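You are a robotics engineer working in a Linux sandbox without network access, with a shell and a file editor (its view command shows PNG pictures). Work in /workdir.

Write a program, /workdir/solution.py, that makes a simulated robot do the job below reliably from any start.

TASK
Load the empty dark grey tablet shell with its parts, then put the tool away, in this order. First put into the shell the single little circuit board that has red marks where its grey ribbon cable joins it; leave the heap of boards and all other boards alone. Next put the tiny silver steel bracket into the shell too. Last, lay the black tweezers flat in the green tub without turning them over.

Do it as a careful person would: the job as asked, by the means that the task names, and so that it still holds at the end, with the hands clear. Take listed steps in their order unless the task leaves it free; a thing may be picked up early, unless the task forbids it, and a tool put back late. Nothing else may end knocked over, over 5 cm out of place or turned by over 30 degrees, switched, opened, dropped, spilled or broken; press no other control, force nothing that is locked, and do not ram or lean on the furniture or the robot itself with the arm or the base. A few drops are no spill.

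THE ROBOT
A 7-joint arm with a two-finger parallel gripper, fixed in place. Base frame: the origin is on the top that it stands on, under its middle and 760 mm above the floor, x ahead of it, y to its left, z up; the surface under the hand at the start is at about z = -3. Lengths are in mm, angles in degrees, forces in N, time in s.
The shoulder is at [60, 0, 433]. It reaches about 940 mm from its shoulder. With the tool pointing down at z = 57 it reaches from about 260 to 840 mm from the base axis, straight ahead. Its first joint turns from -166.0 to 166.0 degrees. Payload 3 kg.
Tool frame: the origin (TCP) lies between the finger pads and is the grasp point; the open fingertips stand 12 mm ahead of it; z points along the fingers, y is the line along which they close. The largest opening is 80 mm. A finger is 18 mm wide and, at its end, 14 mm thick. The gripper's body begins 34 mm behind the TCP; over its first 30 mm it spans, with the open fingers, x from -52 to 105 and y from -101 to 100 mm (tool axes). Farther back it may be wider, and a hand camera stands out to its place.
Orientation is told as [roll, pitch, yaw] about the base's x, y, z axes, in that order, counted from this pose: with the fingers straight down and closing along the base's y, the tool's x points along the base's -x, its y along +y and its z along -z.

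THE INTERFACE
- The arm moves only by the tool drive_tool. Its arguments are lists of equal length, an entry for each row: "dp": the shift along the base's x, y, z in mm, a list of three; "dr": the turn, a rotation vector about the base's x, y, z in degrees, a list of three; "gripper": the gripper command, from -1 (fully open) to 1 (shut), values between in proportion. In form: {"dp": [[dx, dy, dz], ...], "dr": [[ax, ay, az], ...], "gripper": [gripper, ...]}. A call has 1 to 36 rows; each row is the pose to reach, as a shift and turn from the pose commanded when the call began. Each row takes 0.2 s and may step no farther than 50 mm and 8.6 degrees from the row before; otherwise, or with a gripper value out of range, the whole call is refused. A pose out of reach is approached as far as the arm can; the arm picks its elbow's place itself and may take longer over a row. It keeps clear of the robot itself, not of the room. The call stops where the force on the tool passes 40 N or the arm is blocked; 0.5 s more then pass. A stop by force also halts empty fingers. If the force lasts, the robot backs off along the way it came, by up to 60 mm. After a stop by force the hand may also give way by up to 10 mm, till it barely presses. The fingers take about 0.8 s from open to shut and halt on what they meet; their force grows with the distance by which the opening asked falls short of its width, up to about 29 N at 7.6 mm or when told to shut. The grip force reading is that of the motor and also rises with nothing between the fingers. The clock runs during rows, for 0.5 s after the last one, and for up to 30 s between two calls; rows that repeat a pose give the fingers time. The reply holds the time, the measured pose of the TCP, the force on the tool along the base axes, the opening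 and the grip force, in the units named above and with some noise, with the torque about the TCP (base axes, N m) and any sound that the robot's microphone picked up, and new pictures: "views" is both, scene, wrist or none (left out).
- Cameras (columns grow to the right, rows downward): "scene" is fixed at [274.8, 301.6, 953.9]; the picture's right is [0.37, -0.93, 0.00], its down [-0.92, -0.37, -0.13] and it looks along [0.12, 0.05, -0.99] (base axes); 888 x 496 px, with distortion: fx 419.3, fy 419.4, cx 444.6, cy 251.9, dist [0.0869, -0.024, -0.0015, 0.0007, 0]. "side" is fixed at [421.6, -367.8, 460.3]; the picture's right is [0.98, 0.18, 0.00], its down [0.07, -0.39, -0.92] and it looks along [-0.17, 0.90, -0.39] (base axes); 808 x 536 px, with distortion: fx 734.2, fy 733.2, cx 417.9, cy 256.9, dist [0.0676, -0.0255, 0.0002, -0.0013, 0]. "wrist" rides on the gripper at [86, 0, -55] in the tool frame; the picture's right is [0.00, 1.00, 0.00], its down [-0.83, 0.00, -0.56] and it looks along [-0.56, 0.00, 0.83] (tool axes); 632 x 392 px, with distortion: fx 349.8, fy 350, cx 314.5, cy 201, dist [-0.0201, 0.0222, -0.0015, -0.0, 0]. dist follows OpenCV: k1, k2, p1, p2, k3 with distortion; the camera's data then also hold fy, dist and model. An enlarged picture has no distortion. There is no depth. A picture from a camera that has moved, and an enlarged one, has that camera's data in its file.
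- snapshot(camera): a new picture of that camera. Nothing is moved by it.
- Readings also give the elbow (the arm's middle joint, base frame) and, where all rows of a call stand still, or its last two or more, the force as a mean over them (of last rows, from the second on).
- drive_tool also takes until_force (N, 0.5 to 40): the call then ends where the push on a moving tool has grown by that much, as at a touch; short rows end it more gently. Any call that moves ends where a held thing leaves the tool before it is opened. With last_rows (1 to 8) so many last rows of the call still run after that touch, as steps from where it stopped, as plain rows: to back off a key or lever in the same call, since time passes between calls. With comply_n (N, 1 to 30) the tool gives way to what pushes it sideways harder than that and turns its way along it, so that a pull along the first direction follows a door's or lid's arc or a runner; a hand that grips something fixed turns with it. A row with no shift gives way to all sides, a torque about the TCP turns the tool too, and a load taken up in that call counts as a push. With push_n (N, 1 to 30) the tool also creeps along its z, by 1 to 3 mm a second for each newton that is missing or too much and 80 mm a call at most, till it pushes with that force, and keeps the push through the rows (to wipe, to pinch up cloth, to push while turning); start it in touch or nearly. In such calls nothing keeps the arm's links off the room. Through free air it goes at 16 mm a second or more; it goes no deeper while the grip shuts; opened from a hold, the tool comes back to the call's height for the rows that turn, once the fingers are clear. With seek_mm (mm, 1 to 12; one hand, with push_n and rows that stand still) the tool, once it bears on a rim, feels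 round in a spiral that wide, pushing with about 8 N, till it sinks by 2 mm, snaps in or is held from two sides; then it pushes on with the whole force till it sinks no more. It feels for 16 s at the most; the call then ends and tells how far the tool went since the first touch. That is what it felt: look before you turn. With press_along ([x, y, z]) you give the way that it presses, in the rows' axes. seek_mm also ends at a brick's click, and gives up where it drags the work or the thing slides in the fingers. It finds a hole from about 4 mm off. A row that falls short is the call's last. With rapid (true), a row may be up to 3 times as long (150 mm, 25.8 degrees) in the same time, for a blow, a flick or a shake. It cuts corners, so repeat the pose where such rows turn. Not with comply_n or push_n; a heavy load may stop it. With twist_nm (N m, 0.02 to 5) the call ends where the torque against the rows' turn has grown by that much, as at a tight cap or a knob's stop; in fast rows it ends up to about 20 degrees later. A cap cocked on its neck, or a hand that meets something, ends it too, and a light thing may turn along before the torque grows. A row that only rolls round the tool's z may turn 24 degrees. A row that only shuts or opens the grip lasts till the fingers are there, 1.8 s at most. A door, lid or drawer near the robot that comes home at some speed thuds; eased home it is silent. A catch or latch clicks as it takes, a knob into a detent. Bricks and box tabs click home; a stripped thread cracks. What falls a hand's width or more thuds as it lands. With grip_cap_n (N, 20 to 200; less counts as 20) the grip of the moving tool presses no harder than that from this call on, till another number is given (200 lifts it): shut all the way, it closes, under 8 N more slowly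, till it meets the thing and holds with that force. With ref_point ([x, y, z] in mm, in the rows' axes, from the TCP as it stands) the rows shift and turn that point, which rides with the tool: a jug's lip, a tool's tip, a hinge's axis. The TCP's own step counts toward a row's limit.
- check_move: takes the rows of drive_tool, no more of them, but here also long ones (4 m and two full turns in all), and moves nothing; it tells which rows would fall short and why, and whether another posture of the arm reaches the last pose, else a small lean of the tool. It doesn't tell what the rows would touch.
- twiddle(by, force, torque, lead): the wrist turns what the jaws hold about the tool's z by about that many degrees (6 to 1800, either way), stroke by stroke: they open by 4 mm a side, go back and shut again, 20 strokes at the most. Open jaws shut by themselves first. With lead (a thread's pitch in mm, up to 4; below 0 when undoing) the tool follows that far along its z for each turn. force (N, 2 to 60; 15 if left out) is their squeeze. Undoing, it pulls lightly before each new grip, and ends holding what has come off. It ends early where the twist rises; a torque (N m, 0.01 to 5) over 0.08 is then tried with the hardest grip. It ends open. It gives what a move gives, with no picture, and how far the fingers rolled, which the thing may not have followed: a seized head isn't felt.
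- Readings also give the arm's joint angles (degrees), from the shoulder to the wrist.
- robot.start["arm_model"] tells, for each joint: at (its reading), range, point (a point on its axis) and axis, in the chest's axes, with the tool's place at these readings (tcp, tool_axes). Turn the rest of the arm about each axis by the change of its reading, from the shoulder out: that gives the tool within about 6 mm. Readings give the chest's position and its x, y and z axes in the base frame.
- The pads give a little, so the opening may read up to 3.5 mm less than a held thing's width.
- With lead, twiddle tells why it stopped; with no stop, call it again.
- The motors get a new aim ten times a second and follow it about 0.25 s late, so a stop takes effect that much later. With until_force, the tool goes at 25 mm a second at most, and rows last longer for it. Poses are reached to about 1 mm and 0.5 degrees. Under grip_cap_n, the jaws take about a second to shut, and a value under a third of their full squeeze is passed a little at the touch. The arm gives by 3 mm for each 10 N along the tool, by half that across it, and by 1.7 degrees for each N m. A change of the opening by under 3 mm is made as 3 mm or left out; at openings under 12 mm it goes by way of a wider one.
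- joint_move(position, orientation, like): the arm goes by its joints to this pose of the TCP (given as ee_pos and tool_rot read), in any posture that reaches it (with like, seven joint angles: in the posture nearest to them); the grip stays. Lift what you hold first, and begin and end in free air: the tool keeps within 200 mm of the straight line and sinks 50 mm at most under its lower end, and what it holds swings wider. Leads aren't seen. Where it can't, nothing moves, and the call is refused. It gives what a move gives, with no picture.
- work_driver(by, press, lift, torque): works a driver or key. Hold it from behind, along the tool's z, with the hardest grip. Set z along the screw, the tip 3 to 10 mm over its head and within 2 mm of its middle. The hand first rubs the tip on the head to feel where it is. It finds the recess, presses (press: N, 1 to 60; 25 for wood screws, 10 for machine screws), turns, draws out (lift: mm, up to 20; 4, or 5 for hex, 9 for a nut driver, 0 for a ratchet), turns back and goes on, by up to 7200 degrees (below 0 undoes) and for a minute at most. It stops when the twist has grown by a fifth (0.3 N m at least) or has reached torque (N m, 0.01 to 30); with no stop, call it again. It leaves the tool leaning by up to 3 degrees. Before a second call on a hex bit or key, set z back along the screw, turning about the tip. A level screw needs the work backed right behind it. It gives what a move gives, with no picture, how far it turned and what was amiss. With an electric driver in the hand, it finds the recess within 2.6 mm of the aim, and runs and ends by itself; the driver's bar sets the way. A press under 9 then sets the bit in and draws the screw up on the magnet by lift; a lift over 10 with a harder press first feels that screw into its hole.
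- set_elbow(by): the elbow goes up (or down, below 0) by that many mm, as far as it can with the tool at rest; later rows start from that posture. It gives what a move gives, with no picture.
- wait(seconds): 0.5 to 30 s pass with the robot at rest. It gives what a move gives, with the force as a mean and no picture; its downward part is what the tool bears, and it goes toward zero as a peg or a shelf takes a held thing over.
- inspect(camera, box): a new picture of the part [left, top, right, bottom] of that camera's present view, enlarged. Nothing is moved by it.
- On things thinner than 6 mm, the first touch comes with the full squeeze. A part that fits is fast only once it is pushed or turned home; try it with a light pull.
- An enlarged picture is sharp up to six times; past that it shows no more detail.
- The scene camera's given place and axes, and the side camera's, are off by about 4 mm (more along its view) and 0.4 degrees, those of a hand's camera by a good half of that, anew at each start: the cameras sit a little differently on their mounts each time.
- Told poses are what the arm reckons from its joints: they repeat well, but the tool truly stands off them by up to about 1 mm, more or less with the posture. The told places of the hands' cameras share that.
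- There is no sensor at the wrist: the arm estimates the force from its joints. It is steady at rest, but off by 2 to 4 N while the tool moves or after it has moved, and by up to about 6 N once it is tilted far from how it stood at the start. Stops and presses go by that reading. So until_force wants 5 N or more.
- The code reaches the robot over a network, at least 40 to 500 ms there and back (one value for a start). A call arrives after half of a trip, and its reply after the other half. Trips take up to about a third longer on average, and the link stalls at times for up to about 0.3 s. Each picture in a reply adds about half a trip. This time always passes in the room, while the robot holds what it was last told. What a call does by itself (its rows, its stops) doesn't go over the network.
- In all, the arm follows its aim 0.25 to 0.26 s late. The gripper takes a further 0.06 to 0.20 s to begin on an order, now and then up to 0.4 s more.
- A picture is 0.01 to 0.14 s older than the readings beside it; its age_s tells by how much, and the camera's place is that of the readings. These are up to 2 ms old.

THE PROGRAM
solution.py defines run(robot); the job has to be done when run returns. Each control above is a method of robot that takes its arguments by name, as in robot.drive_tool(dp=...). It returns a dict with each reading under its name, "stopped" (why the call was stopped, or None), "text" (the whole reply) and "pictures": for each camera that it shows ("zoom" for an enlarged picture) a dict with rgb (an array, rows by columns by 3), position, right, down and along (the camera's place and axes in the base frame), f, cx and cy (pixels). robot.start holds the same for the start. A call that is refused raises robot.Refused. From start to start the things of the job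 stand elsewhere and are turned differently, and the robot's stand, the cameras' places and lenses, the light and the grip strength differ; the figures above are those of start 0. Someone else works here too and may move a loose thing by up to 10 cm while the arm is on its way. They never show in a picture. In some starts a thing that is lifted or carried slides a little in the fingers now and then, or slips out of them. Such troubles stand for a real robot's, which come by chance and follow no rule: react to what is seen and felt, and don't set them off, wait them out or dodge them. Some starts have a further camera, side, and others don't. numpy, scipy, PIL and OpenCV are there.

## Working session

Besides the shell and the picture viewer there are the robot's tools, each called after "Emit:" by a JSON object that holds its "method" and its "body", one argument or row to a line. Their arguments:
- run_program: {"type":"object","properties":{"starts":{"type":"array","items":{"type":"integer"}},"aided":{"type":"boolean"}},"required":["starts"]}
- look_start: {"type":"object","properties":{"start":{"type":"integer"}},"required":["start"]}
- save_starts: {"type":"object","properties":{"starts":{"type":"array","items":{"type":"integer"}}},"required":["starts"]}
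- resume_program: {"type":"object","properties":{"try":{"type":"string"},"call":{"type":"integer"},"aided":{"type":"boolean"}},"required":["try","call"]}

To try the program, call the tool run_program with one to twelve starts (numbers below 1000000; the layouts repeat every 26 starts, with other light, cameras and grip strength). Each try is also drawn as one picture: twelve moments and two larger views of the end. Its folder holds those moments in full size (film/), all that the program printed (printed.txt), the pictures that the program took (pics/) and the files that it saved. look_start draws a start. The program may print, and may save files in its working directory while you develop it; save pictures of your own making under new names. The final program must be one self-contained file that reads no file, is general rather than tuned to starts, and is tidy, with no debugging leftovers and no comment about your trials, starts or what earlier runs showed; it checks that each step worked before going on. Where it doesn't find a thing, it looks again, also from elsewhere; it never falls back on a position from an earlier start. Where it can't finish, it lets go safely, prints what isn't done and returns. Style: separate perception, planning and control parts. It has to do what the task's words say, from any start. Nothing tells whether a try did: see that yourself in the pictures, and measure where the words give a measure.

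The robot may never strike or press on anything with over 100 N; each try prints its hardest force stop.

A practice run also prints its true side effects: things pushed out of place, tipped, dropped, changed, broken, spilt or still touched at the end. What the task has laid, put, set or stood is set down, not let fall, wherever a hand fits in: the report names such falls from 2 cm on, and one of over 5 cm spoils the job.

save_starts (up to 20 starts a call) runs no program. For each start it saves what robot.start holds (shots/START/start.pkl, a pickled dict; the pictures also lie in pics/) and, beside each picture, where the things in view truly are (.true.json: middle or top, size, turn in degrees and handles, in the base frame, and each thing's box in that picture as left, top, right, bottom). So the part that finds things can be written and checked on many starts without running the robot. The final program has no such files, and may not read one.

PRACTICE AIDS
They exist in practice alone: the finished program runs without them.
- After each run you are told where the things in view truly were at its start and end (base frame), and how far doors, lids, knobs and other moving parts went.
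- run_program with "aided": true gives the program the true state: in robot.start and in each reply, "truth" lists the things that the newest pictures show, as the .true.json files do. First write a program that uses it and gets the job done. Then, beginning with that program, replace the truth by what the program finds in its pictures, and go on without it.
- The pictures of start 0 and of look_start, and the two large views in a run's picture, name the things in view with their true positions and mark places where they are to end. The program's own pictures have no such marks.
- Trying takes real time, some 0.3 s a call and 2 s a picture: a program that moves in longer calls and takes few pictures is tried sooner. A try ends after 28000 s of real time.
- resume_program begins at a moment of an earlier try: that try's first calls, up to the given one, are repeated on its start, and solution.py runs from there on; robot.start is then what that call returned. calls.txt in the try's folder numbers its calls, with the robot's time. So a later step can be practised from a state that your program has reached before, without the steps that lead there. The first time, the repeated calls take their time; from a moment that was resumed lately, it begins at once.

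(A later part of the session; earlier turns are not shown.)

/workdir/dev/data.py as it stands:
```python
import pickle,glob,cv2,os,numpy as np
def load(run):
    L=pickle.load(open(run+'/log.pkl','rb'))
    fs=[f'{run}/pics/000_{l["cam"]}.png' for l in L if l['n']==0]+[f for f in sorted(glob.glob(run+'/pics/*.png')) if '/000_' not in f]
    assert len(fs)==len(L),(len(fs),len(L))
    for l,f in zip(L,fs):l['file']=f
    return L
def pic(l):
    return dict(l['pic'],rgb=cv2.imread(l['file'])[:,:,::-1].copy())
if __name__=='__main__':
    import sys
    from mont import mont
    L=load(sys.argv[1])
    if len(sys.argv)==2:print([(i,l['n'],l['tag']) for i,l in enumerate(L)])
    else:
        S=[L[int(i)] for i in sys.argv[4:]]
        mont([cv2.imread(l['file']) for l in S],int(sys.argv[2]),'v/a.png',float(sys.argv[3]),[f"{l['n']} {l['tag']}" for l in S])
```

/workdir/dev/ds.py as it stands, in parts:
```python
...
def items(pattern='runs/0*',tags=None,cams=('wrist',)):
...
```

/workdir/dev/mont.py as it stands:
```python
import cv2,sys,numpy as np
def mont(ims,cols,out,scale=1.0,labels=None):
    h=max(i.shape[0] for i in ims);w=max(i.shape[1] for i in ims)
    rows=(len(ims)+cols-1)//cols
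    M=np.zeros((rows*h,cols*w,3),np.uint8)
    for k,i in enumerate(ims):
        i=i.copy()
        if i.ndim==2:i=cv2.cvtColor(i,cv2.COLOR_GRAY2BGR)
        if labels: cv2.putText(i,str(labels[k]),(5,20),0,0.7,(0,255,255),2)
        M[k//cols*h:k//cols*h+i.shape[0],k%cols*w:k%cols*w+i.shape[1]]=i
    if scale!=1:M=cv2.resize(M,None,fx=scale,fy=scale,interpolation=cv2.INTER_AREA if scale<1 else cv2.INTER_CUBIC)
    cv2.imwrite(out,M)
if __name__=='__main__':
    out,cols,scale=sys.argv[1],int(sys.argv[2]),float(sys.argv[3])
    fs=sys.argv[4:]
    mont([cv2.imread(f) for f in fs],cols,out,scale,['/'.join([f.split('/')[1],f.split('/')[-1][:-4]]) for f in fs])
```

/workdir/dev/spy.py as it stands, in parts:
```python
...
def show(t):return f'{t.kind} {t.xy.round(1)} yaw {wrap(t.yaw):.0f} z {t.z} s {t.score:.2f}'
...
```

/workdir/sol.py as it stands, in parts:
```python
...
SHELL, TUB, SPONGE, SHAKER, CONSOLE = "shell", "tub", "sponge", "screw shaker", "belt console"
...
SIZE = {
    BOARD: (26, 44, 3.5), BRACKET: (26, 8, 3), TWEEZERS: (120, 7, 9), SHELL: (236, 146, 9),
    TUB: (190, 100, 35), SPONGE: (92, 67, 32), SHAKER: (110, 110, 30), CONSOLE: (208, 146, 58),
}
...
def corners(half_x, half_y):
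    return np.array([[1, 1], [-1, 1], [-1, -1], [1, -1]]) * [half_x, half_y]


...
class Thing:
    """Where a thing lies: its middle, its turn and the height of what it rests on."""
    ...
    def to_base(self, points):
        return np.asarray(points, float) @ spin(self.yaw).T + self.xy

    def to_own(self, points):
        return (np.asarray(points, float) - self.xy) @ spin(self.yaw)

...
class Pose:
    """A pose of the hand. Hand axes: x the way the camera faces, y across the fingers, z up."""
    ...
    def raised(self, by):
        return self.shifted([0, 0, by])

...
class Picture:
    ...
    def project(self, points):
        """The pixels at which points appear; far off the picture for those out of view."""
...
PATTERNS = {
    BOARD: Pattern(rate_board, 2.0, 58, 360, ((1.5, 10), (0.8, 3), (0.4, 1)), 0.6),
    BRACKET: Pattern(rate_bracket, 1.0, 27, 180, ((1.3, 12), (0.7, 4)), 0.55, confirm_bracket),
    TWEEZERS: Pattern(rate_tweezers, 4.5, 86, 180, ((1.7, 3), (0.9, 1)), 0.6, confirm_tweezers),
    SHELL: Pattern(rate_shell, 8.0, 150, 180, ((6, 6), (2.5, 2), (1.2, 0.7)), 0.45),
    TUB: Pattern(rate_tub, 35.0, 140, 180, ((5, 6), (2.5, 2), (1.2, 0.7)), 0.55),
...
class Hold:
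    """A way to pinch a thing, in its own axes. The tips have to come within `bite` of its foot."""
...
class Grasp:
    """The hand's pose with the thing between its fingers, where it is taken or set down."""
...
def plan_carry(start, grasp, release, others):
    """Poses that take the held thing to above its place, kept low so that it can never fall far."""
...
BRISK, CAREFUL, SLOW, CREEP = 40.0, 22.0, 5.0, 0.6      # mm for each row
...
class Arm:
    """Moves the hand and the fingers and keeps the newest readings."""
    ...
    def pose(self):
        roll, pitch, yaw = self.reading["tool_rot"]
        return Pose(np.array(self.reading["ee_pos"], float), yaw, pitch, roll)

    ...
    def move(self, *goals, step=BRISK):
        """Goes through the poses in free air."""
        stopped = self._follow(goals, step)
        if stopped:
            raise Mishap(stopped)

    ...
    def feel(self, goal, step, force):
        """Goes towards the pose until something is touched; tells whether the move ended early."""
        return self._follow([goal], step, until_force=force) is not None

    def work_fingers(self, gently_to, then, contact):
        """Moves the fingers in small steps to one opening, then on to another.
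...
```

Emit:
{"method": "run_program", "body": {
  "starts": [0,4],
  "aided": true
}}

```text
start 0: the program ran to its end; ended at 136 s after 52 calls; force stops 0; side effects: none; picture: runs/011_start0/film.png
truly, at the start (base frame, mm): returned board middle [417.0, 601.0, 34.0], turned -45.0 degrees; tablet shell middle [236.0, 449.0, 5.0], turned -45.0 degrees; steel bracket middle [371.0, 588.0, 34.0], turned -161.0 degrees; tweezers middle [523.0, 249.0, 4.0], turned 148.0 degrees; green pass tub inside top [375.0, 332.0, 2.0], turned 135.0 degrees; foam sheet middle [174.0, 432.0, 0.0], its own corners [[351.0, 472.0, 1.0], [203.0, 590.0, 1.0], [-2.0, 393.0, -2.0], [145.0, 275.0, -2.0]], 100% lying open; charging board middle [51.0, 624.0, 13.0], turned 83.0 degrees; charging board middle [26.0, 611.0, 3.0], turned 81.0 degrees; charging board middle [-10.0, 608.0, 3.0], turned 67.0 degrees; charging board middle [8.0, 624.0, 10.0], turned 71.0 degrees; belt tray middle [-131.0, 460.0, 4.0], turned 135.0 degrees; charging board middle [69.0, 611.0, 1.0], turned 97.0 degrees; charging board middle [43.0, 644.0, 15.0], turned 75.0 degrees; charging board middle [63.0, 634.0, 5.0], turned 87.0 degrees; charging board middle [61.0, 655.0, 19.0], turned 81.0 degrees; face-down charging board middle [-6.0, 634.0, 5.0], turned 64.0 degrees
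truly, at the end (base frame, mm): returned board middle [200.0, 419.0, 5.0], turned 24.0 degrees; tablet shell middle [236.0, 449.0, 5.0], turned -45.0 degrees; steel bracket middle [234.0, 477.0, 5.0], turned -155.0 degrees; tweezers middle [523.0, 249.0, 4.0], turned 148.0 degrees; green pass tub inside top [375.0, 332.0, 2.0], turned 135.0 degrees; green pass tub middle [375.0, 332.0, 18.0], turned 135.0 degrees; ribbon cable middle [302.0, 466.0, 5.0], turned to -2.5 degrees (shut 0.0, open 120.0); tweezer leg middle [526.0, 251.0, 4.0], turned to -0.0 degrees (shut 0.0, open 3.0); sponge middle [401.0, 584.0, 16.0]; ribbon cable middle [242.0, 438.0, 4.0], turned to 0.6 degrees (shut 0.0, open 120.0); screw shaker middle [668.0, 336.0, 15.0], turned 155.0 degrees; foam sheet middle [174.0, 432.0, 0.0], its own corners [[351.0, 472.0, 1.0], [203.0, 590.0, 1.0], [-2.0, 393.0, -2.0], [145.0, 275.0, -2.0]], 100% lying open; emergency stop middle [554.0, 109.0, 86.0], slid to 0.0 (shut 0.0, open 6.0); strap snap middle [224.0, 622.0, 11.0], turned -1.0 degrees; wrist strap middle [186.0, 622.0, 11.0], its own corners [[219.0, 624.0, 1.0], [218.0, 620.0, 1.0], [218.0, 620.0, 22.0], [218.0, 624.0, 22.0]], 17% lying open; earth cord middle [279.0, 700.0, 2.0]
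truly, parts that move: ribbon cable turns from 0 (shut) to 120 (open) degrees: 4.4 at the start, 4.2 to 4.4 on the way, 4.2 at the end; ribbon cable turns from 0 (shut) to 120 (open) degrees: 8.2 at the start, 8.2 to 8.6 on the way, 8.6 at the end; ribbon cable turns from 0 (shut) to 120 (open) degrees: -8.6 at the start, -8.6 to -8.6 on the way, -8.6 at the end; ribbon cable turns from 0 (shut) to 120 (open) degrees: 8.7 at the start, 8.7 to 8.7 on the way, 8.7 at the end; ribbon cable turns from 0 (shut) to 120 (open) degrees: 4.7 at the start, 4.7 to 4.7 on the way, 4.7 at the end; ribbon cable turns from 0 (shut) to 120 (open) degrees: 9.1 at the start, 9.1 to 9.1 on the way, 9.1 at the end; ribbon cable turns from 0 (shut) to 120 (open) degrees: 11.2 at the start, 11.2 to 11.2 on the way, 11.2 at the end; ribbon cable turns from 0 (shut) to 120 (open) degrees: 8.9 at the start, 8.9 to 8.9 on the way, 8.9 at the end

start 4: the program ran to its end; ended at 89 s after 33 calls; force stops 0; side effects: shell was pushed out of place; sponge was pushed out of place; picture: runs/011_start4/film.png
truly, at the start (base frame, mm): returned board middle [417.0, 531.0, 34.0], turned -45.0 degrees; tablet shell middle [230.0, 384.0, 5.0], turned 134.0 degrees; steel bracket middle [392.0, 475.0, 34.0], turned -165.0 degrees; tweezers middle [601.0, 400.0, 4.0], turned -95.0 degrees; green pass tub inside top [375.0, 262.0, 2.0], turned 135.0 degrees; charging board middle [51.0, 553.0, 13.0], turned 83.0 degrees; charging board middle [61.0, 584.0, 19.0], turned 81.0 degrees; charging board middle [43.0, 573.0, 15.0], turned 75.0 degrees; charging board middle [69.0, 540.0, 1.0], turned 97.0 degrees; charging board middle [59.0, 577.0, 11.0], turned 77.0 degrees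; charging board middle [63.0, 563.0, 5.0], turned 87.0 degrees; charging board middle [85.0, 596.0, 17.0], turned 88.0 degrees; charging board middle [26.0, 541.0, 3.0], turned 81.0 degrees; charging board middle [8.0, 554.0, 10.0], turned 71.0 degrees; charging board middle [65.0, 606.0, 20.0], turned 68.0 degrees; charging board middle [80.0, 587.0, 9.0], turned 84.0 degrees
truly, at the end (base frame, mm): returned board middle [194.0, 352.0, 10.0], turned 21.0 degrees; tablet shell middle [144.0, 277.0, 4.0], turned 126.0 degrees; steel bracket middle [301.0, 366.0, 35.0], turned -82.0 degrees; tweezers middle [601.0, 400.0, 4.0], turned -95.0 degrees; green pass tub inside top [375.0, 262.0, 2.0], turned 135.0 degrees; ribbon cable middle [287.0, 387.0, 62.0], turned to 11.9 degrees (shut 0.0, open 120.0); ribbon cable middle [232.0, 366.0, 33.0], turned to -9.3 degrees (shut 0.0, open 120.0); sponge middle [262.0, 378.0, 18.0]; foam sheet middle [173.0, 350.0, 0.0], its own corners [[351.0, 377.0, 1.0], [214.0, 505.0, 1.0], [-5.0, 324.0, -2.0], [131.0, 195.0, -2.0]], 100% lying open; green pass tub middle [375.0, 262.0, 18.0], turned 135.0 degrees; wrist strap middle [186.0, 552.0, 11.0], its own corners [[219.0, 553.0, 1.0], [218.0, 549.0, 1.0], [218.0, 549.0, 22.0], [218.0, 553.0, 22.0]], 17% lying open; strap snap middle [224.0, 551.0, 11.0], turned -1.0 degrees; charging board middle [69.0, 540.0, 1.0], turned 97.0 degrees; charging board middle [51.0, 553.0, 13.0], turned 83.0 degrees; charging board middle [63.0, 563.0, 5.0], turned 87.0 degrees; charging board middle [91.0, 576.0, 2.0], turned 80.0 degrees
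truly, parts that move: ribbon cable turns from 0 (shut) to 120 (open) degrees: 4.4 at the start, 4.3 to 4.4 on the way, 4.3 at the end; ribbon cable turns from 0 (shut) to 120 (open) degrees: 8.2 at the start, 8.2 to 8.7 on the way, 8.7 at the end; tweezer leg turns from 0 (shut) to 3 (open) degrees: -0 at the start, -0 to -0 on the way, -0 at the end; ribbon cable turns from 0 (shut) to 120 (open) degrees: -8.6 at the start, -8.6 to -8.6 on the way, -8.6 at the end; ribbon cable turns from 0 (shut) to 120 (open) degrees: 5 at the start, 5 to 5 on the way, 5 at the end; ribbon cable turns from 0 (shut) to 120 (open) degrees: 9.1 at the start, 9.1 to 9.1 on the way, 9.1 at the end; ribbon cable turns from 0 (shut) to 120 (open) degrees: 11.8 at the start, 11.8 to 11.8 on the way, 11.8 at the end; ribbon cable turns from 0 (shut) to 120 (open) degrees: 8.2 at the start, 8.2 to 8.2 on the way, 8.2 at the end
```

```bash
cd /workdir && cut -c1-170 runs/011_start0/printed.txt | grep -v "^ *$" | grep -v "view.travel"; echo; cut -c1-190 runs/011_start4/printed.txt | head -42 | tail -30
```

```text
0 start 0.0 [34.2, 446.6, 307.1] [0, 0, 0] Fz 0.0 w 80.0 0.1 q 146 88  
   SEEN 0 tub [370.7 333.4] yaw 45 z 0.0 s 0.92 err 5.0 
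   SEEN 0 shell [232.1 450.2] yaw 45 z 0.0 s 0.79 err 4.8 
   SEEN 0 belt console [568.8  46.2] yaw 136 z 0.0 s 0.82 [0.62, 0.48]
   SEEN 0 sponge [402.  588.5] yaw 47 z 0.0 s 0.51 err 3.8 
   SEEN 0 screw shaker [669.3 343.6] yaw 90 z 0.0 s 0.90 [0.89]
   SEEN 0 tweezers [444.3 394.5] yaw -44 z 2.0 s 0.74 err 170.2 
   SEEN 2 shell [235.8 443.5] yaw 45 z 0.0 s 0.75 err 6.2 
   SEEN 2 sponge NONE 
   SEEN 4 sponge [404.5 583. ] yaw 46 z 0.0 s 0.60 err 5.2 
   SEEN 4 board [418.3 599.3] yaw -46 z 32.0 s 1.09 err 2.5 [1.01]
   SEEN 4 bracket [371.7 585.2] yaw 19 z 32.0 s 0.84 err 2.9 
   PLAN plan_transfer (5, 0) 180 6 [421.7 595.7  44. ] 134 0.0 0.0 cost 0.7 board [418.3 599.3] yaw -46 z 32.0 s 1.09
5 take.travel board 21.1 [421.9, 595.5, 118.9] [0, 0, 134] Fz -0.6 w 80.0 0.0 q 88 -61  
   SEEN 6 board [418.6 599.6] yaw -44 z 32.0 s 1.22 err 2.5 [1.19, 0.64]
7 take.pinch board 23.8 [421.7, 595.8, 86.1] [0, 0, 136] Fz 1.4 w 56.0 0.1 q 85 -63  
8 take.pinch.feel board 26.5 [422.5, 596.8, 47.5] [0, 0, 136] Fz 0.3 w 56.0 0.2 q 82 -63  
9 take.pinch.feel board 28.7 [422.7, 596.2, 39.4] [0, 0, 136] Fz 4.9 w 56.0 0.0 q 81 -63  
   TRUTH bracket [374. 589.] yaw -160 z 31.0 s 5.00 by 3
10 take.pinch.work_fingers board 31.7 [421.7, 596.0, 39.4] [0, 0, 136] Fz 4.0 w 43.2 28.9 q 82 -63  
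   TRUTH board [417. 600.] yaw -45 z 37.0 s 2.00 by 0
   TRUTH bracket [370. 586.] yaw -161 z 32.0 s 2.00 by 5
11 take board 32.8 [422.0, 595.7, 45.8] [0, 0, 136] Fz -1.0 w 43.2 28.5 q 82 -63  
   PLAN plan_release (5, 0) 180 6 [205.8 420.8  15. ] -155 0.0 0.0 cost 3.3 board [201.3 418.6] yaw 25 z 3.0 s 0.00
   TRUTH board [201. 419.] yaw 24 z 39.0 s 15.00 by 279
12 deliver board 40.9 [205.5, 420.4, 52.2] [0, 15, -155] Fz 0.4 w 43.2 27.9 q 131 -43  
   TRUTH board [200. 419.] yaw 25 z 12.0 s 2.00 by 1
14 deliver.set_down.lower.feel board 44.4 [206.3, 421.8, 20.5] [0, 0, -154] Fz -0.3 w 43.2 28.1 q 131 -87  
   TRUTH board [200. 419.] yaw 25 z 7.0 s 2.00 by 0
15 deliver.set_down.lower.feel board 47.2 [206.2, 421.2, 15.2] [0, 0, -154] Fz 0.4 w 43.2 27.9 q 131 -86 stopped in row 11: the force on the tool changed by as much  
16 deliver.set_down.lower board 48.0 [206.3, 421.4, 16.3] [0, 0, -154] Fz -0.2 w 43.2 28.4 q 131 -86  
   TRUTH board [200. 419.] yaw 24 z 3.0 s 0.00 by 0
17 deliver.set_down.unhand.work_fingers board 49.9 [206.3, 421.3, 16.2] [0, 0, -155] Fz -0.1 w 54.1 0.2 q 131 -86  
18 deliver.set_down.unhand board 51.7 [205.6, 420.7, 30.6] [0, 0, -155] Fz -1.0 w 54.1 0.1 q 133 -87  
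19 deliver.set_down.unhand board 52.8 [206.6, 420.1, 65.6] [0, 0, -155] Fz -1.1 w 54.1 0.0 q 137 -92  
   SEEN 21 shell [235.8 443.6] yaw 45 z 0.0 s 0.76 err 6.1 
   SEEN 21 sponge [397.8 574.9] yaw 45 z 0.0 s 0.37 err 13.0 
   SEEN 23 board [200.5 416.9] yaw 24 z 3.0 s 1.18 err 2.1 [1.11, 0.77]
   SEEN 25 shell [235.8 443.6] yaw 45 z 0.0 s 0.74 err 6.1 
   SEEN 25 sponge [399.3 575.9] yaw 44 z 0.0 s 0.38 err 12.4 
   SEEN 27 sponge [401.  580.2] yaw 44 z 0.0 s 0.61 err 7.8 [0.42]
   SEEN 27 bracket [371.5 584.5] yaw 18 z 32.0 s 0.74 err 2.5 [0.57]
   PLAN plan_transfer (0, 0) 90 5 [371.5 584.5  44. ] 108 0.0 0.0 cost 0.2 bracket [371.5 584.5] yaw 18 z 32.0 s 0.74
28 take.travel bracket 74.9 [371.0, 584.5, 119.7] [0, 0, 108] Fz -0.2 w 80.0 0.1 q 97 -27  
   SEEN 29 bracket [372.8 584.7] yaw 19 z 32.0 s 0.85 err 2.6 
30 take.pinch bracket 77.1 [373.3, 585.0, 86.4] [0, 0, 109] Fz 0.3 w 36.1 0.1 q 95 -27  
31 take.pinch.feel bracket 79.8 [373.1, 584.7, 47.2] [0, 0, 109] Fz 0.0 w 36.1 0.0 q 92 -28  
32 take.pinch.feel bracket 81.8 [373.0, 585.1, 39.8] [0, 0, 109] Fz 5.6 w 36.1 0.1 q 91 -27  
33 take.pinch.work_fingers bracket 84.4 [373.5, 585.5, 39.7] [0, 0, 109] Fz 4.4 w 25.2 27.3 q 91 -26  
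   TRUTH bracket [371. 587.] yaw -161 z 35.0 s 4.00 by 1
34 take bracket 85.4 [372.3, 584.4, 45.9] [0, 0, 109] Fz -1.4 w 25.2 27.9 q 92 -26  
   PLAN plan_release (0, 0) 90 5 [235.7 473.3  15. ] 115 0.0 0.0 cost 1.9 bracket [235.7 473.3] yaw 25 z 3.0 s 0.00
   TRUTH bracket [234. 476.] yaw -154 z 42.0 s 3.00 by 176
35 deliver bracket 90.8 [236.0, 473.1, 52.7] [0, 0, 116] Fz -1.1 w 25.2 27.5 q 126 -13  
   TRUTH bracket [234. 476.] yaw -155 z 9.0 s 3.00 by 0
37 deliver.set_down.lower.feel bracket 94.2 [235.2, 473.4, 19.8] [0, 0, 115] Fz -0.1 w 25.2 27.6 q 123 -11  
   TRUTH bracket [234. 477.] yaw -155 z 5.0 s 3.00 by 1
38 deliver.set_down.lower.feel bracket 96.9 [235.7, 473.7, 15.1] [0, 0, 115] Fz 0.5 w 25.2 26.9 q 123 -10 stopped in row 10: the force on the tool changed by as much  
39 deliver.set_down.lower bracket 97.7 [235.6, 473.8, 16.3] [0, 0, 115] Fz -0.3 w 25.2 27.7 q 123 -10  
   TRUTH bracket [234. 477.] yaw -155 z 3.0 s 0.00 by 0
40 deliver.set_down.unhand.work_fingers bracket 99.6 [235.6, 473.8, 16.2] [0, 0, 115] Fz -0.3 w 36.0 0.1 q 123 -10  
41 deliver.set_down.unhand bracket 101.5 [235.7, 473.7, 31.3] [0, 0, 115] Fz -0.2 w 36.0 0.1 q 124 -11  
42 deliver.set_down.unhand bracket 102.5 [235.4, 473.1, 66.1] [0, 0, 115] Fz -1.5 w 36.0 0.1 q 128 -14  
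   SEEN 44 shell [235.9 443.7] yaw 45 z 0.0 s 0.77 err 6.0 
   SEEN 44 sponge [397.5 576. ] yaw 46 z 0.0 s 0.39 err 12.9 
   SEEN 46 board [200.  416.3] yaw 25 z 3.0 s 1.25 err 3.1 [1.2, 0.88]
   SEEN 46 bracket [234.4 473.6] yaw 25 z 3.0 s 0.86 err 3.4 [0.64]
   SEEN 48 tub [374.5 328.3] yaw 45 z 0.0 s 0.89 err 4.3 
   SEEN 48 shell [236.  445.5] yaw 45 z 0.0 s 0.86 err 4.2 
   SEEN 48 sponge [401.8 574. ] yaw 43 z 0.0 s 0.56 err 14.8 [0.44]
   SEEN 50 tweezers [446.2 388.9] yaw -46 z 2.0 s 0.66 err 165.1 
Stopping: there is no way to take the tweezers.
51 finish None 136.1 [427.2, 393.7, 220.6] [0, 0, 1] Fz -0.7 w 80.0 0.1 q 130 51  
Not done: the tweezers is not in the tub.
CPU 45

   SEEN 4 board [416.8 529.7] yaw -45 z 32.0 s 1.19 err 1.4 [1.14]
   SEEN 4 bracket [391.3 474.2] yaw 15 z 32.0 s 0.67 err 1.0 
   PLAN plan_transfer (2, 0) 180 6 [418.2 528.2  44. ] 135 0.0 0.0 cost 0.4 board [416.8 529.7] yaw -45 z 32.0 s 1.19
5 take.travel board 21.3 [418.7, 528.0, 118.4] [0, 0, 135] Fz 0.9 w 80.0 0.1 q 105 -80  
   SEEN 6 board [417.4 529.7] yaw -45 z 32.0 s 1.21 err 1.4 [1.18, 0.67]
7 take.pinch board 24.4 [418.2, 528.7, 86.9] [0, 0, 135] Fz -1.0 w 56.0 0.0 q 103 -81  
8 take.pinch.feel board 27.2 [418.4, 527.7, 47.5] [0, 0, 135] Fz 1.7 w 56.0 0.0 q 100 -81  
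9 take.pinch.feel board 29.7 [419.9, 528.7, 38.7] [0, 0, 135] Fz 6.4 w 56.2 0.0 q 99 -81  
   TRUTH bracket [397. 481.] yaw -166 z 30.0 s 12.00 by 7
10 take.pinch.work_fingers board 32.2 [419.8, 528.4, 38.7] [0, 0, 135] Fz 5.1 w 43.2 19.1 q 99 -81  
   TRUTH board [417. 530.] yaw -45 z 38.0 s 2.00 by 1
   TRUTH bracket [392. 475.] yaw -165 z 32.0 s 2.00 by 8
11 take board 33.3 [419.5, 528.3, 46.1] [0, 0, 135] Fz -0.5 w 43.2 19.3 q 100 -81  
   PLAN plan_release (2, 0) 180 6 [200.1 352.7  15. ] -156 0.0 0.0 cost 3.1 board [198.3 351.9] yaw 24 z 3.0 s 0.00
   TRUTH board [198. 352.] yaw 24 z 40.0 s 15.00 by 279
   TRUTH shell [145. 274.] yaw -146 z 0 s 1.00 by 148
   TRUTH bracket [301. 366.] yaw -83 z 34.0 s 0.00 by 141
12 deliver board 41.0 [199.9, 352.9, 51.3] [0, 15, -156] Fz -0.5 w 43.2 19.2 q 152 -89  
   TRUTH board [198. 352.] yaw 24 z 13.0 s 3.00 by 1
14 deliver.set_down.lower.feel board 44.6 [200.4, 352.6, 20.9] [0, 0, -156] Fz 0.9 w 43.2 19.0 q 143 -90  
15 deliver.set_down.lower.feel board 46.5 [200.2, 353.2, 19.3] [0, 0, -156] Fz 1.3 w 43.2 19.3 q 143 -90 stopped in row 6: the force on the tool changed by as much a 
16 deliver.set_down.lower board 47.4 [199.6, 352.4, 20.2] [0, 0, -156] Fz 0.7 w 43.2 18.7 q 143 -90  
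   TRUTH board [194. 353.] yaw 20 z 3.0 s 23.00 by 5
   TRUTH shell [144. 277.] yaw -144 z 0 s 1.00 by 5
17 deliver.set_down.unhand.work_fingers board 49.6 [199.7, 352.4, 20.1] [0, 0, -156] Fz 0.8 w 54.2 0.0 q 143 -90  
18 deliver.set_down.unhand board 51.6 [199.8, 352.8, 34.7] [0, 0, -156] Fz -2.0 w 54.2 0.2 q 145 -91  
19 deliver.set_down.unhand board 52.7 [199.6, 352.4, 69.6] [0, 0, -156] Fz -1.9 w 54.2 0.0 q 148 -94  
20 locate.view.travel shell 58.5 [228.3, 315.9, 219.5] [0, 0, 89] Fz -0.6 w 80.0 0.1 q 164 -40  
   SEEN 21 shell NONE 
   SEEN 21 sponge NONE 
```

View /workdir/runs/011_start4/film.png

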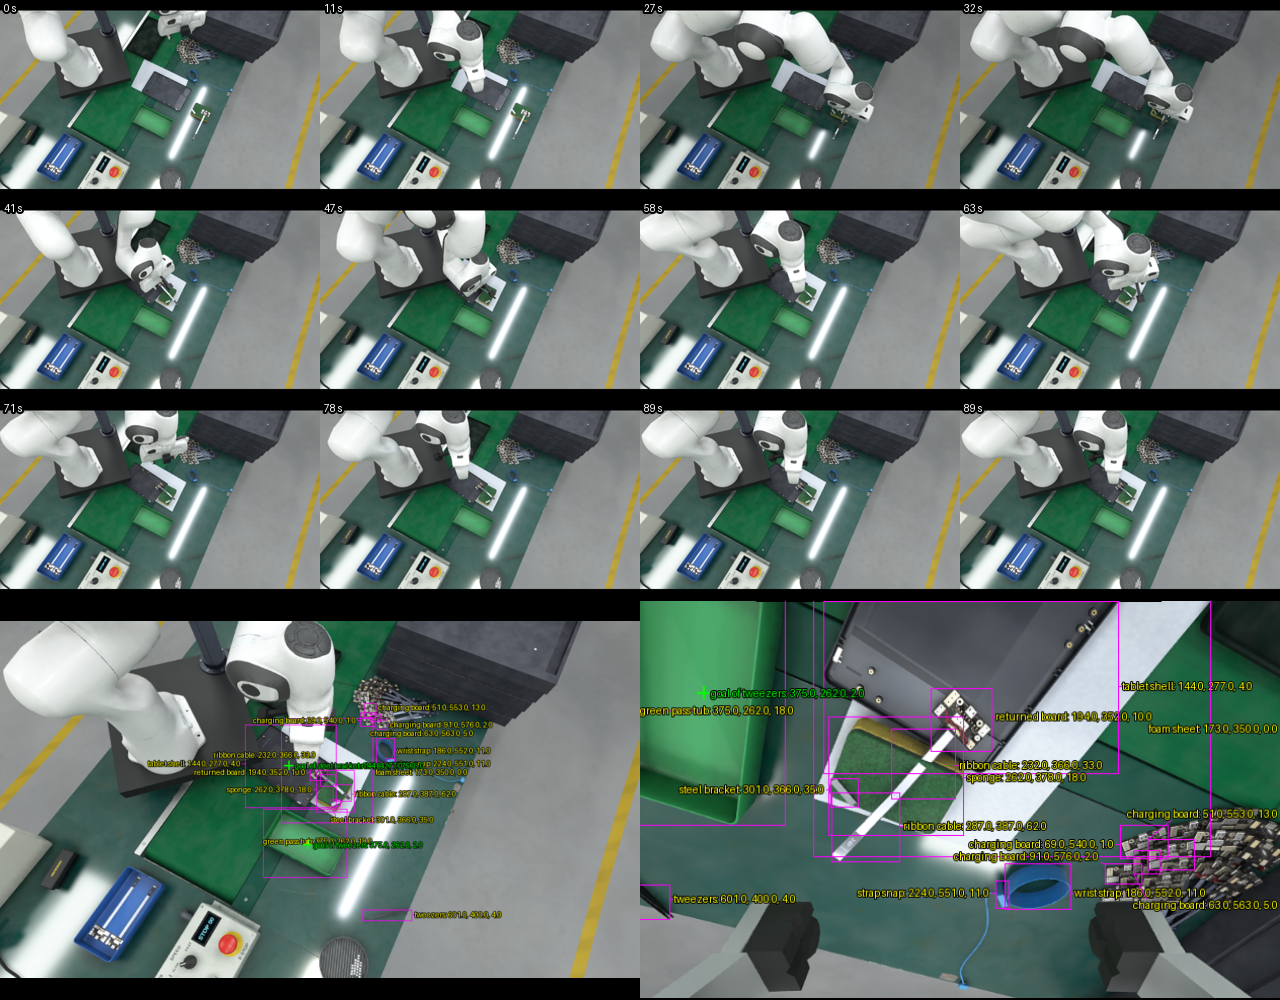

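```bash
cd /workdir && cut -c1-190 runs/011_start4/printed.txt | head -13; python3 dev/data.py runs/011_start4 | cut -c1-600; cat > dev/show.py <<'E'
import sys;sys.path.insert(0,'dev')
from ds import *
# usage: show.py cols scale run:n run:n ...
ims=[];labs=[]
for a in sys.argv[3:]:
    r,ns=a.split(':');run=glob.glob('runs/%03d_start%s'%(int(r.split('s')[0]),r.split('s')[1]))[0]
    for l,P,T in items(run,None,('wrist','scene')):
        if str(l['n']) in ns.split(',') and not(l['n']==0 and l['cam']=='wrist'):
            im=cv2.imread(l['file'])
            for k,x,y,yaw,z,s in l.get('found',[]):
                t=Thing(k,np.array([x,y]),yaw,z);px=P.project(np.c_[t.to_base(corners(SIZE[k][0]/2+2,SIZE[k][1]/2+2)),np.full(4,z+PATTERNS[k].height)]).astype(np.int32)
                cv2.polylines(im,[px],True,(0,255,255),1);cv2.putText(im,'%.2f'%s,tuple(map(int,px[0])),0,.4,(0,255,255),1)
            ims.append(im if im.shape[1]==632 else cv2.resize(im,(632,353),interpolation=cv2.INTER_AREA));labs.append(l['name'])
mont(ims,int(sys.argv[1]),'v/a.png',float(sys.argv[2]),labs)
E
python3 dev/show.py 2 1 11s4:4,13 11s0:13,50
```

```text
0 start 0.0 [76.7, 487.6, 248.9] [0, 0, 0] Fz 0.0 w 80.0 0.0 q 140 87  
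   SEEN 0 tub [373.4 255.6] yaw 45 z 0.0 s 0.89 err 7.1 
   SEEN 0 shell [224.9 377.9] yaw 44 z 0.0 s 0.78 err 8.0 
   SEEN 0 belt console [567.2 -31.7] yaw 136 z 0.0 s 0.68 [0.48, 0.42]
   SEEN 0 sponge [400.2 509.8] yaw 45 z 0.0 s 0.57 err 7.5 [0.35]
   SEEN 0 screw shaker NONE 
   SEEN 0 tweezers [359.  311.4] yaw -136 z 2.0 s 0.70 err 287.1 [0.67, 0.66]
1 locate.view.travel shell 10.6 [224.0, 312.5, 219.7] [0, 0, 89] Fz -0.3 w 80.0 0.1 q 165 -24  
   SEEN 2 shell [228.5 381.1] yaw 44 z 0.0 s 0.75 err 3.3 
   SEEN 2 sponge NONE 
3 locate.view.travel board 14.5 [400.1, 509.2, 135.6] [0, 0, 90] Fz -1.1 w 80.0 0.1 q 111 -41  
   SEEN 4 sponge [402.4 513.6] yaw 46 z 0.0 s 0.58 err 4.3 
   SEEN 4 board [416.8 529.7] yaw -45 z 32.0 s 1.19 err 1.4 [1.14]
[(0, 0, 'start'), (1, 0, 'start'), (2, 0, 'start'), (3, 2, 'locate.view shell'), (4, 4, 'locate.view board'), (5, 6, 'take board'), (6, 13, 'deliver board'), (7, 21, 'locate.view shell'), (8, 23, 'locate.view shell'), (9, 25, 'locate.view shell'), (10, 27, 'locate.leads.view shell'), (11, 29, 'locate.view shell'), (12, 31, 'locate.view board'), (13, 33, ' None')]
```

View /workdir/v/a.png

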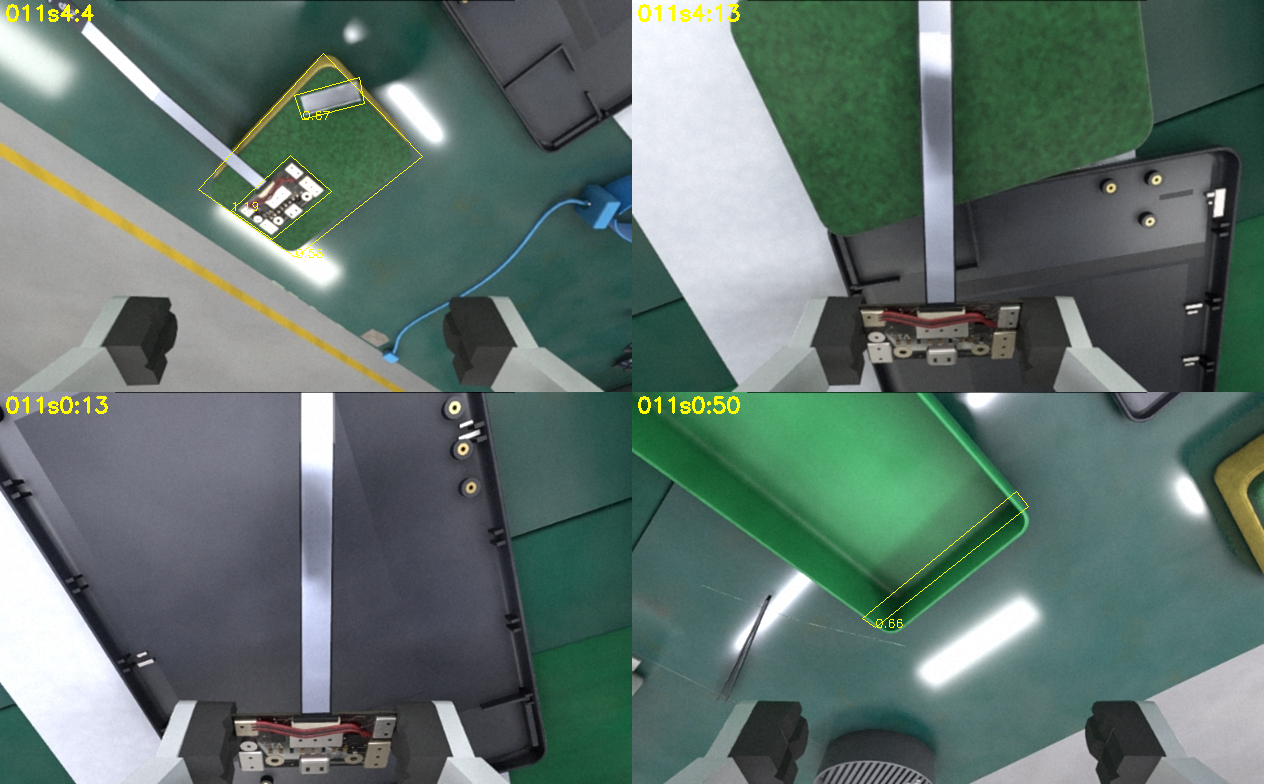

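```bash
cd /workdir && cat > dev/x1.py <<'E'

def run(robot):
    arm=Arm(robot);arm.opening=0
    b=Thing(BOARD,np.array([417.4,529.7]),-45,32.)
    ot=[Thing(TUB,np.array([373.4,255.6]),45),Thing(SHELL,np.array([228.5,381.1]),44),Thing(SPONGE,np.array([402.4,513.6]),46),Thing(BRACKET,np.array([391.3,474.2]),15,32.)]
    h=Hold((2,0),180,44,6,3.3,0);g=Grasp(b,h,Pose(np.array([418.2,528.2,44]),135),0);r=Grasp(b,h,Pose(np.array([200.1,352.7,15]),-156),0)
    w=plan_carry(arm.pose,g,r,ot)
    for p in w[:8]:print(p.at.round(),round(p.yaw),p.pitch.round(),p.roll.round())
    def shot():
        r=robot.snapshot(camera='wrist')
        print(arm.pose.at,[(t['name'][:6],t.get('centre'),t.get('tilt')) for t in r['truth'] if t['name'] in('sponge','steel bracket','returned board','ribbon cable')][:5])
        try:robot.inspect(camera='side',box=[430,200,680,366])
        except robot.Refused as e:print(e)
    shot()
    for a,b in((0,1),(1,4),(4,6),(6,9)):
        arm.move(*w[a:b],step=CAREFUL);shot()
    print(' '*3000)
E
cat sol.py dev/x1.py > solution.py
```

```text
(no output)
```

Emit:
{"method": "resume_program", "body": {
  "try": "011_start4",
  "call": 11,
  "aided": true
}}

```text
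start 4: the program ran to its end; ended at 44 s after 14 calls; force stops 0; side effects: reel board is still touched; picture: runs/012_start4/film.png
truly, at the start (base frame, mm): returned board middle [417.0, 531.0, 34.0], turned -45.0 degrees; tablet shell middle [230.0, 384.0, 5.0], turned 134.0 degrees; steel bracket middle [392.0, 475.0, 34.0], turned -165.0 degrees; tweezers middle [601.0, 400.0, 4.0], turned -95.0 degrees; green pass tub inside top [375.0, 262.0, 2.0], turned 135.0 degrees; charging board middle [51.0, 553.0, 13.0], turned 83.0 degrees; charging board middle [61.0, 584.0, 19.0], turned 81.0 degrees; charging board middle [43.0, 573.0, 15.0], turned 75.0 degrees; charging board middle [69.0, 540.0, 1.0], turned 97.0 degrees; charging board middle [59.0, 577.0, 11.0], turned 77.0 degrees; charging board middle [63.0, 563.0, 5.0], turned 87.0 degrees; charging board middle [85.0, 596.0, 17.0], turned 88.0 degrees; charging board middle [26.0, 541.0, 3.0], turned 81.0 degrees; charging board middle [8.0, 554.0, 10.0], turned 71.0 degrees; charging board middle [65.0, 606.0, 20.0], turned 68.0 degrees; charging board middle [80.0, 587.0, 9.0], turned 84.0 degrees
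truly, at the end (base frame, mm): returned board middle [331.0, 476.0, 48.0], turned -21.0 degrees; tablet shell middle [230.0, 384.0, 5.0], turned 134.0 degrees; steel bracket middle [392.0, 475.0, 34.0], turned -166.0 degrees; tweezers middle [601.0, 400.0, 4.0], turned -95.0 degrees; green pass tub inside top [375.0, 262.0, 2.0], turned 135.0 degrees; ribbon cable middle [373.0, 460.0, 45.0], turned to 23.6 degrees (shut 0.0, open 120.0); sponge middle [402.0, 515.0, 16.0]; ribbon cable middle [433.0, 438.0, 30.0], turned to 8.8 degrees (shut 0.0, open 120.0); strap snap middle [224.0, 551.0, 11.0], turned -1.0 degrees; earth cord middle [279.0, 629.0, 2.0]; wrist strap middle [186.0, 552.0, 11.0], its own corners [[219.0, 553.0, 1.0], [218.0, 549.0, 1.0], [218.0, 549.0, 22.0], [218.0, 553.0, 22.0]], 17% lying open; foam sheet middle [174.0, 362.0, 0.0], its own corners [[351.0, 401.0, 1.0], [203.0, 519.0, 1.0], [-2.0, 322.0, -2.0], [145.0, 204.0, -2.0]], 100% lying open; green pass tub middle [375.0, 262.0, 18.0], turned 135.0 degrees; charging board middle [91.0, 576.0, 2.0], turned 80.0 degrees; charging board middle [101.0, 605.0, 3.0], turned 90.0 degrees; charging board middle [69.0, 540.0, 1.0], turned 97.0 degrees
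truly, parts that move: ribbon cable turns from 0 (shut) to 120 (open) degrees: 4.4 at the start, 4.3 to 4.4 on the way, 4.3 at the end; ribbon cable turns from 0 (shut) to 120 (open) degrees: 8.2 at the start, 8.2 to 8.7 on the way, 8.7 at the end; tweezer leg turns from 0 (shut) to 3 (open) degrees: -0 at the start, -0 to -0 on the way, -0 at the end; ribbon cable turns from 0 (shut) to 120 (open) degrees: -8.6 at the start, -8.6 to -8.6 on the way, -8.6 at the end; ribbon cable turns from 0 (shut) to 120 (open) degrees: 5 at the start, 5 to 5 on the way, 5 at the end; ribbon cable turns from 0 (shut) to 120 (open) degrees: 9.1 at the start, 9.1 to 9.1 on the way, 9.1 at the end; ribbon cable turns from 0 (shut) to 120 (open) degrees: 11.8 at the start, 11.8 to 11.8 on the way, 11.8 at the end; ribbon cable turns from 0 (shut) to 120 (open) degrees: 8.2 at the start, 8.2 to 8.2 on the way, 8.2 at the end
```

```bash
cd /workdir && cut -c1-260 runs/012_start4/printed.txt | grep -v "^ *$"; ls runs/012_start4/pics; python3 dev/mont.py v/a.png 3 0.7 $(ls runs/012_start4/pics/*wrist.png | tail -5)
```

```text
[420. 528.  52.] 135 15.0 0.0
[415. 526.  52.] 136 15.0 0.0
[407. 522.  52.] 138 15.0 0.0
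[394. 514.  52.] 142 15.0 0.0
[381. 507.  53.] 145 15.0 0.0
[369. 500.  53.] 149 15.0 0.0
[357. 492.  53.] 152 15.0 0.0
[345. 484.  53.] 156 15.0 2.0
[419.6 528.5  46.1] [('return', [417.0, 531.0, 40.0], 2), ('steel ', [392.0, 475.0, 34.0], 2), ('sponge', [401.0, 515.0, 19.0], None), ('ribbon', [449.0, 499.0, 33.0], None), ('ribbon', [495.0, 455.0, 15.0], None)]
[419.9 528.5  52.7] [('return', [419.0, 530.0, 46.0], 15), ('steel ', [390.0, 471.0, 34.0], 6), ('sponge', [401.0, 513.0, 20.0], None), ('ribbon', [451.0, 498.0, 44.0], None), ('ribbon', [497.0, 454.0, 30.0], None)]
[393.  514.9  52.7] [('return', [392.0, 516.0, 46.0], 15), ('steel ', [392.0, 475.0, 34.0], 0), ('sponge', [402.0, 515.0, 16.0], None), ('ribbon', [428.0, 488.0, 44.0], None), ('ribbon', [479.0, 450.0, 29.0], None)]
[369.2 499.1  52.2] [('return', [368.0, 500.0, 46.0], 15), ('steel ', [392.0, 475.0, 34.0], 0), ('ribbon', [407.0, 477.0, 44.0], None), ('sponge', [402.0, 515.0, 16.0], None), ('ribbon', [462.0, 445.0, 29.0], None)]
[333.5 475.3  53.6] [('return', [332.0, 476.0, 48.0], 15), ('steel ', [392.0, 475.0, 34.0], 0), ('ribbon', [374.0, 460.0, 45.0], None), ('sponge', [402.0, 515.0, 16.0], None), ('ribbon', [434.0, 438.0, 30.0], None)]
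017_wrist.json
017_wrist.png
018_zoom.json
018_zoom.png
021_wrist.json
021_wrist.png
022_zoom.json
022_zoom.png
024_wrist.json
024_wrist.png
025_zoom.json
025_zoom.png
027_wrist.json
027_wrist.png
028_zoom.json
028_zoom.png
031_wrist.json
031_wrist.png
032_zoom.json
032_zoom.png
```

View /workdir/v/a.png

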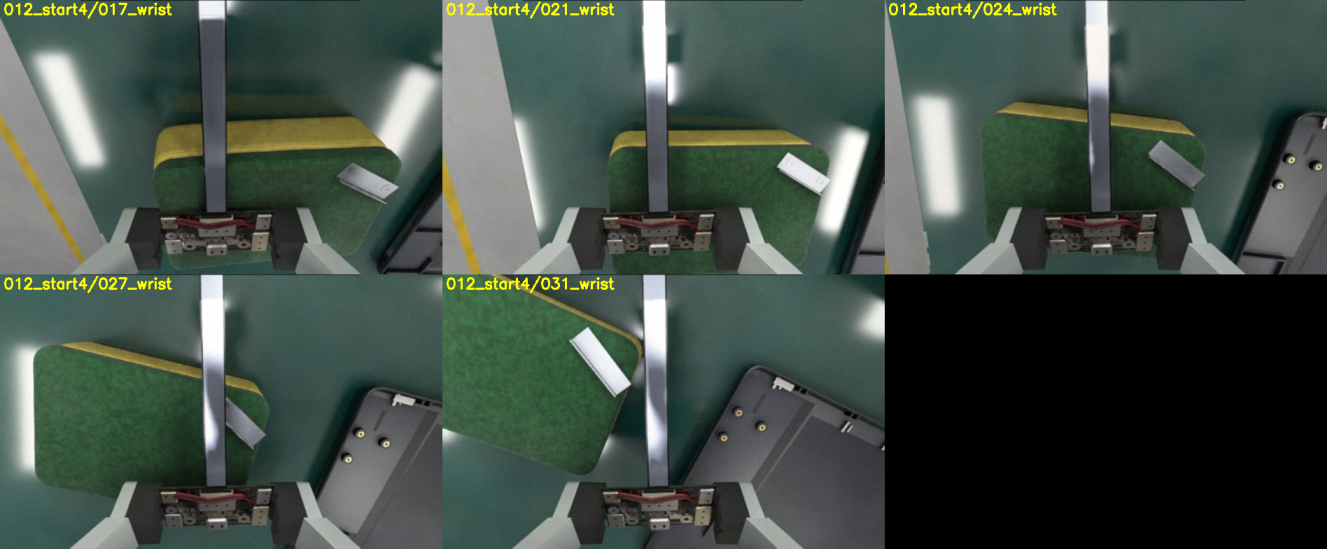

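```bash
cd /workdir && cat > dev/x1.py <<'E'

def run(robot):
    arm=Arm(robot)
    def tr():
        r=robot.snapshot(camera='wrist');return {t['name']:t for t in r['truth']}
    def st(T):return 'sp',T['sponge']['centre'],'bd',T['returned board']['centre'],T['returned board'].get('tilt'),'br',T.get('steel bracket',{}).get('centre'),T.get('steel bracket',{}).get('tilt')
    for name,spot,yaw,w,depth,two in (('A',(2,0),180,44,3,0),('A',(2,0),180,44,4.5,0),('A',(2,0),180,44,7,0),('A',(2,0),180,44,4.5,1),('A',(2,0),180,44,7,1),('B',(0,15.5),90,26,7,0),('B',(0,-15.5),90,26,7,0),('B',(0,15.5),90,26,7,1),('A',(2,-4),180,44,7,1),('A',(2,0),180,44,7,0)):
        T=tr();t=T['returned board'];b=Thing(BOARD,np.array(t['centre'][:2]),t['yaw'],32.)
        print(name,spot,depth,two,'sponge in board axes',b.to_own(T['sponge']['centre'][:2]).round(1))
        p=Pose(np.r_[b.to_base(spot),44],b.yaw+yaw);arm.opening=w+12
        arm.move(p.raised(30),step=CAREFUL);arm.move(p.raised(4),step=SLOW)
        if two:
            arm.move(p.raised(0.3),step=SLOW);arm.work_fingers(w+2,w+2,w)
        arm.feel(p.raised(-depth),1.5,12);f=arm.reading['wrist_force'][2]
        print('   down',arm.pose.at[2],f,*st(tr()))
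        arm.work_fingers(w-3,0,w)
        print('   shut',arm.pose.at[2],arm.reading['wrist_force'][2],arm.width,*st(tr()))
        arm.move(arm.pose.raised(14),step=SLOW)
        print('   up  ',arm.pose.at[2],*st(tr()))
        arm.move(p.raised(-depth*.6),step=2);arm.work_fingers(w+10,w+10,w);arm.move(p.raised(40),step=SLOW)
    print(' '*3000)
E
cat sol.py dev/x1.py > solution.py
```

```text
(no output)
```

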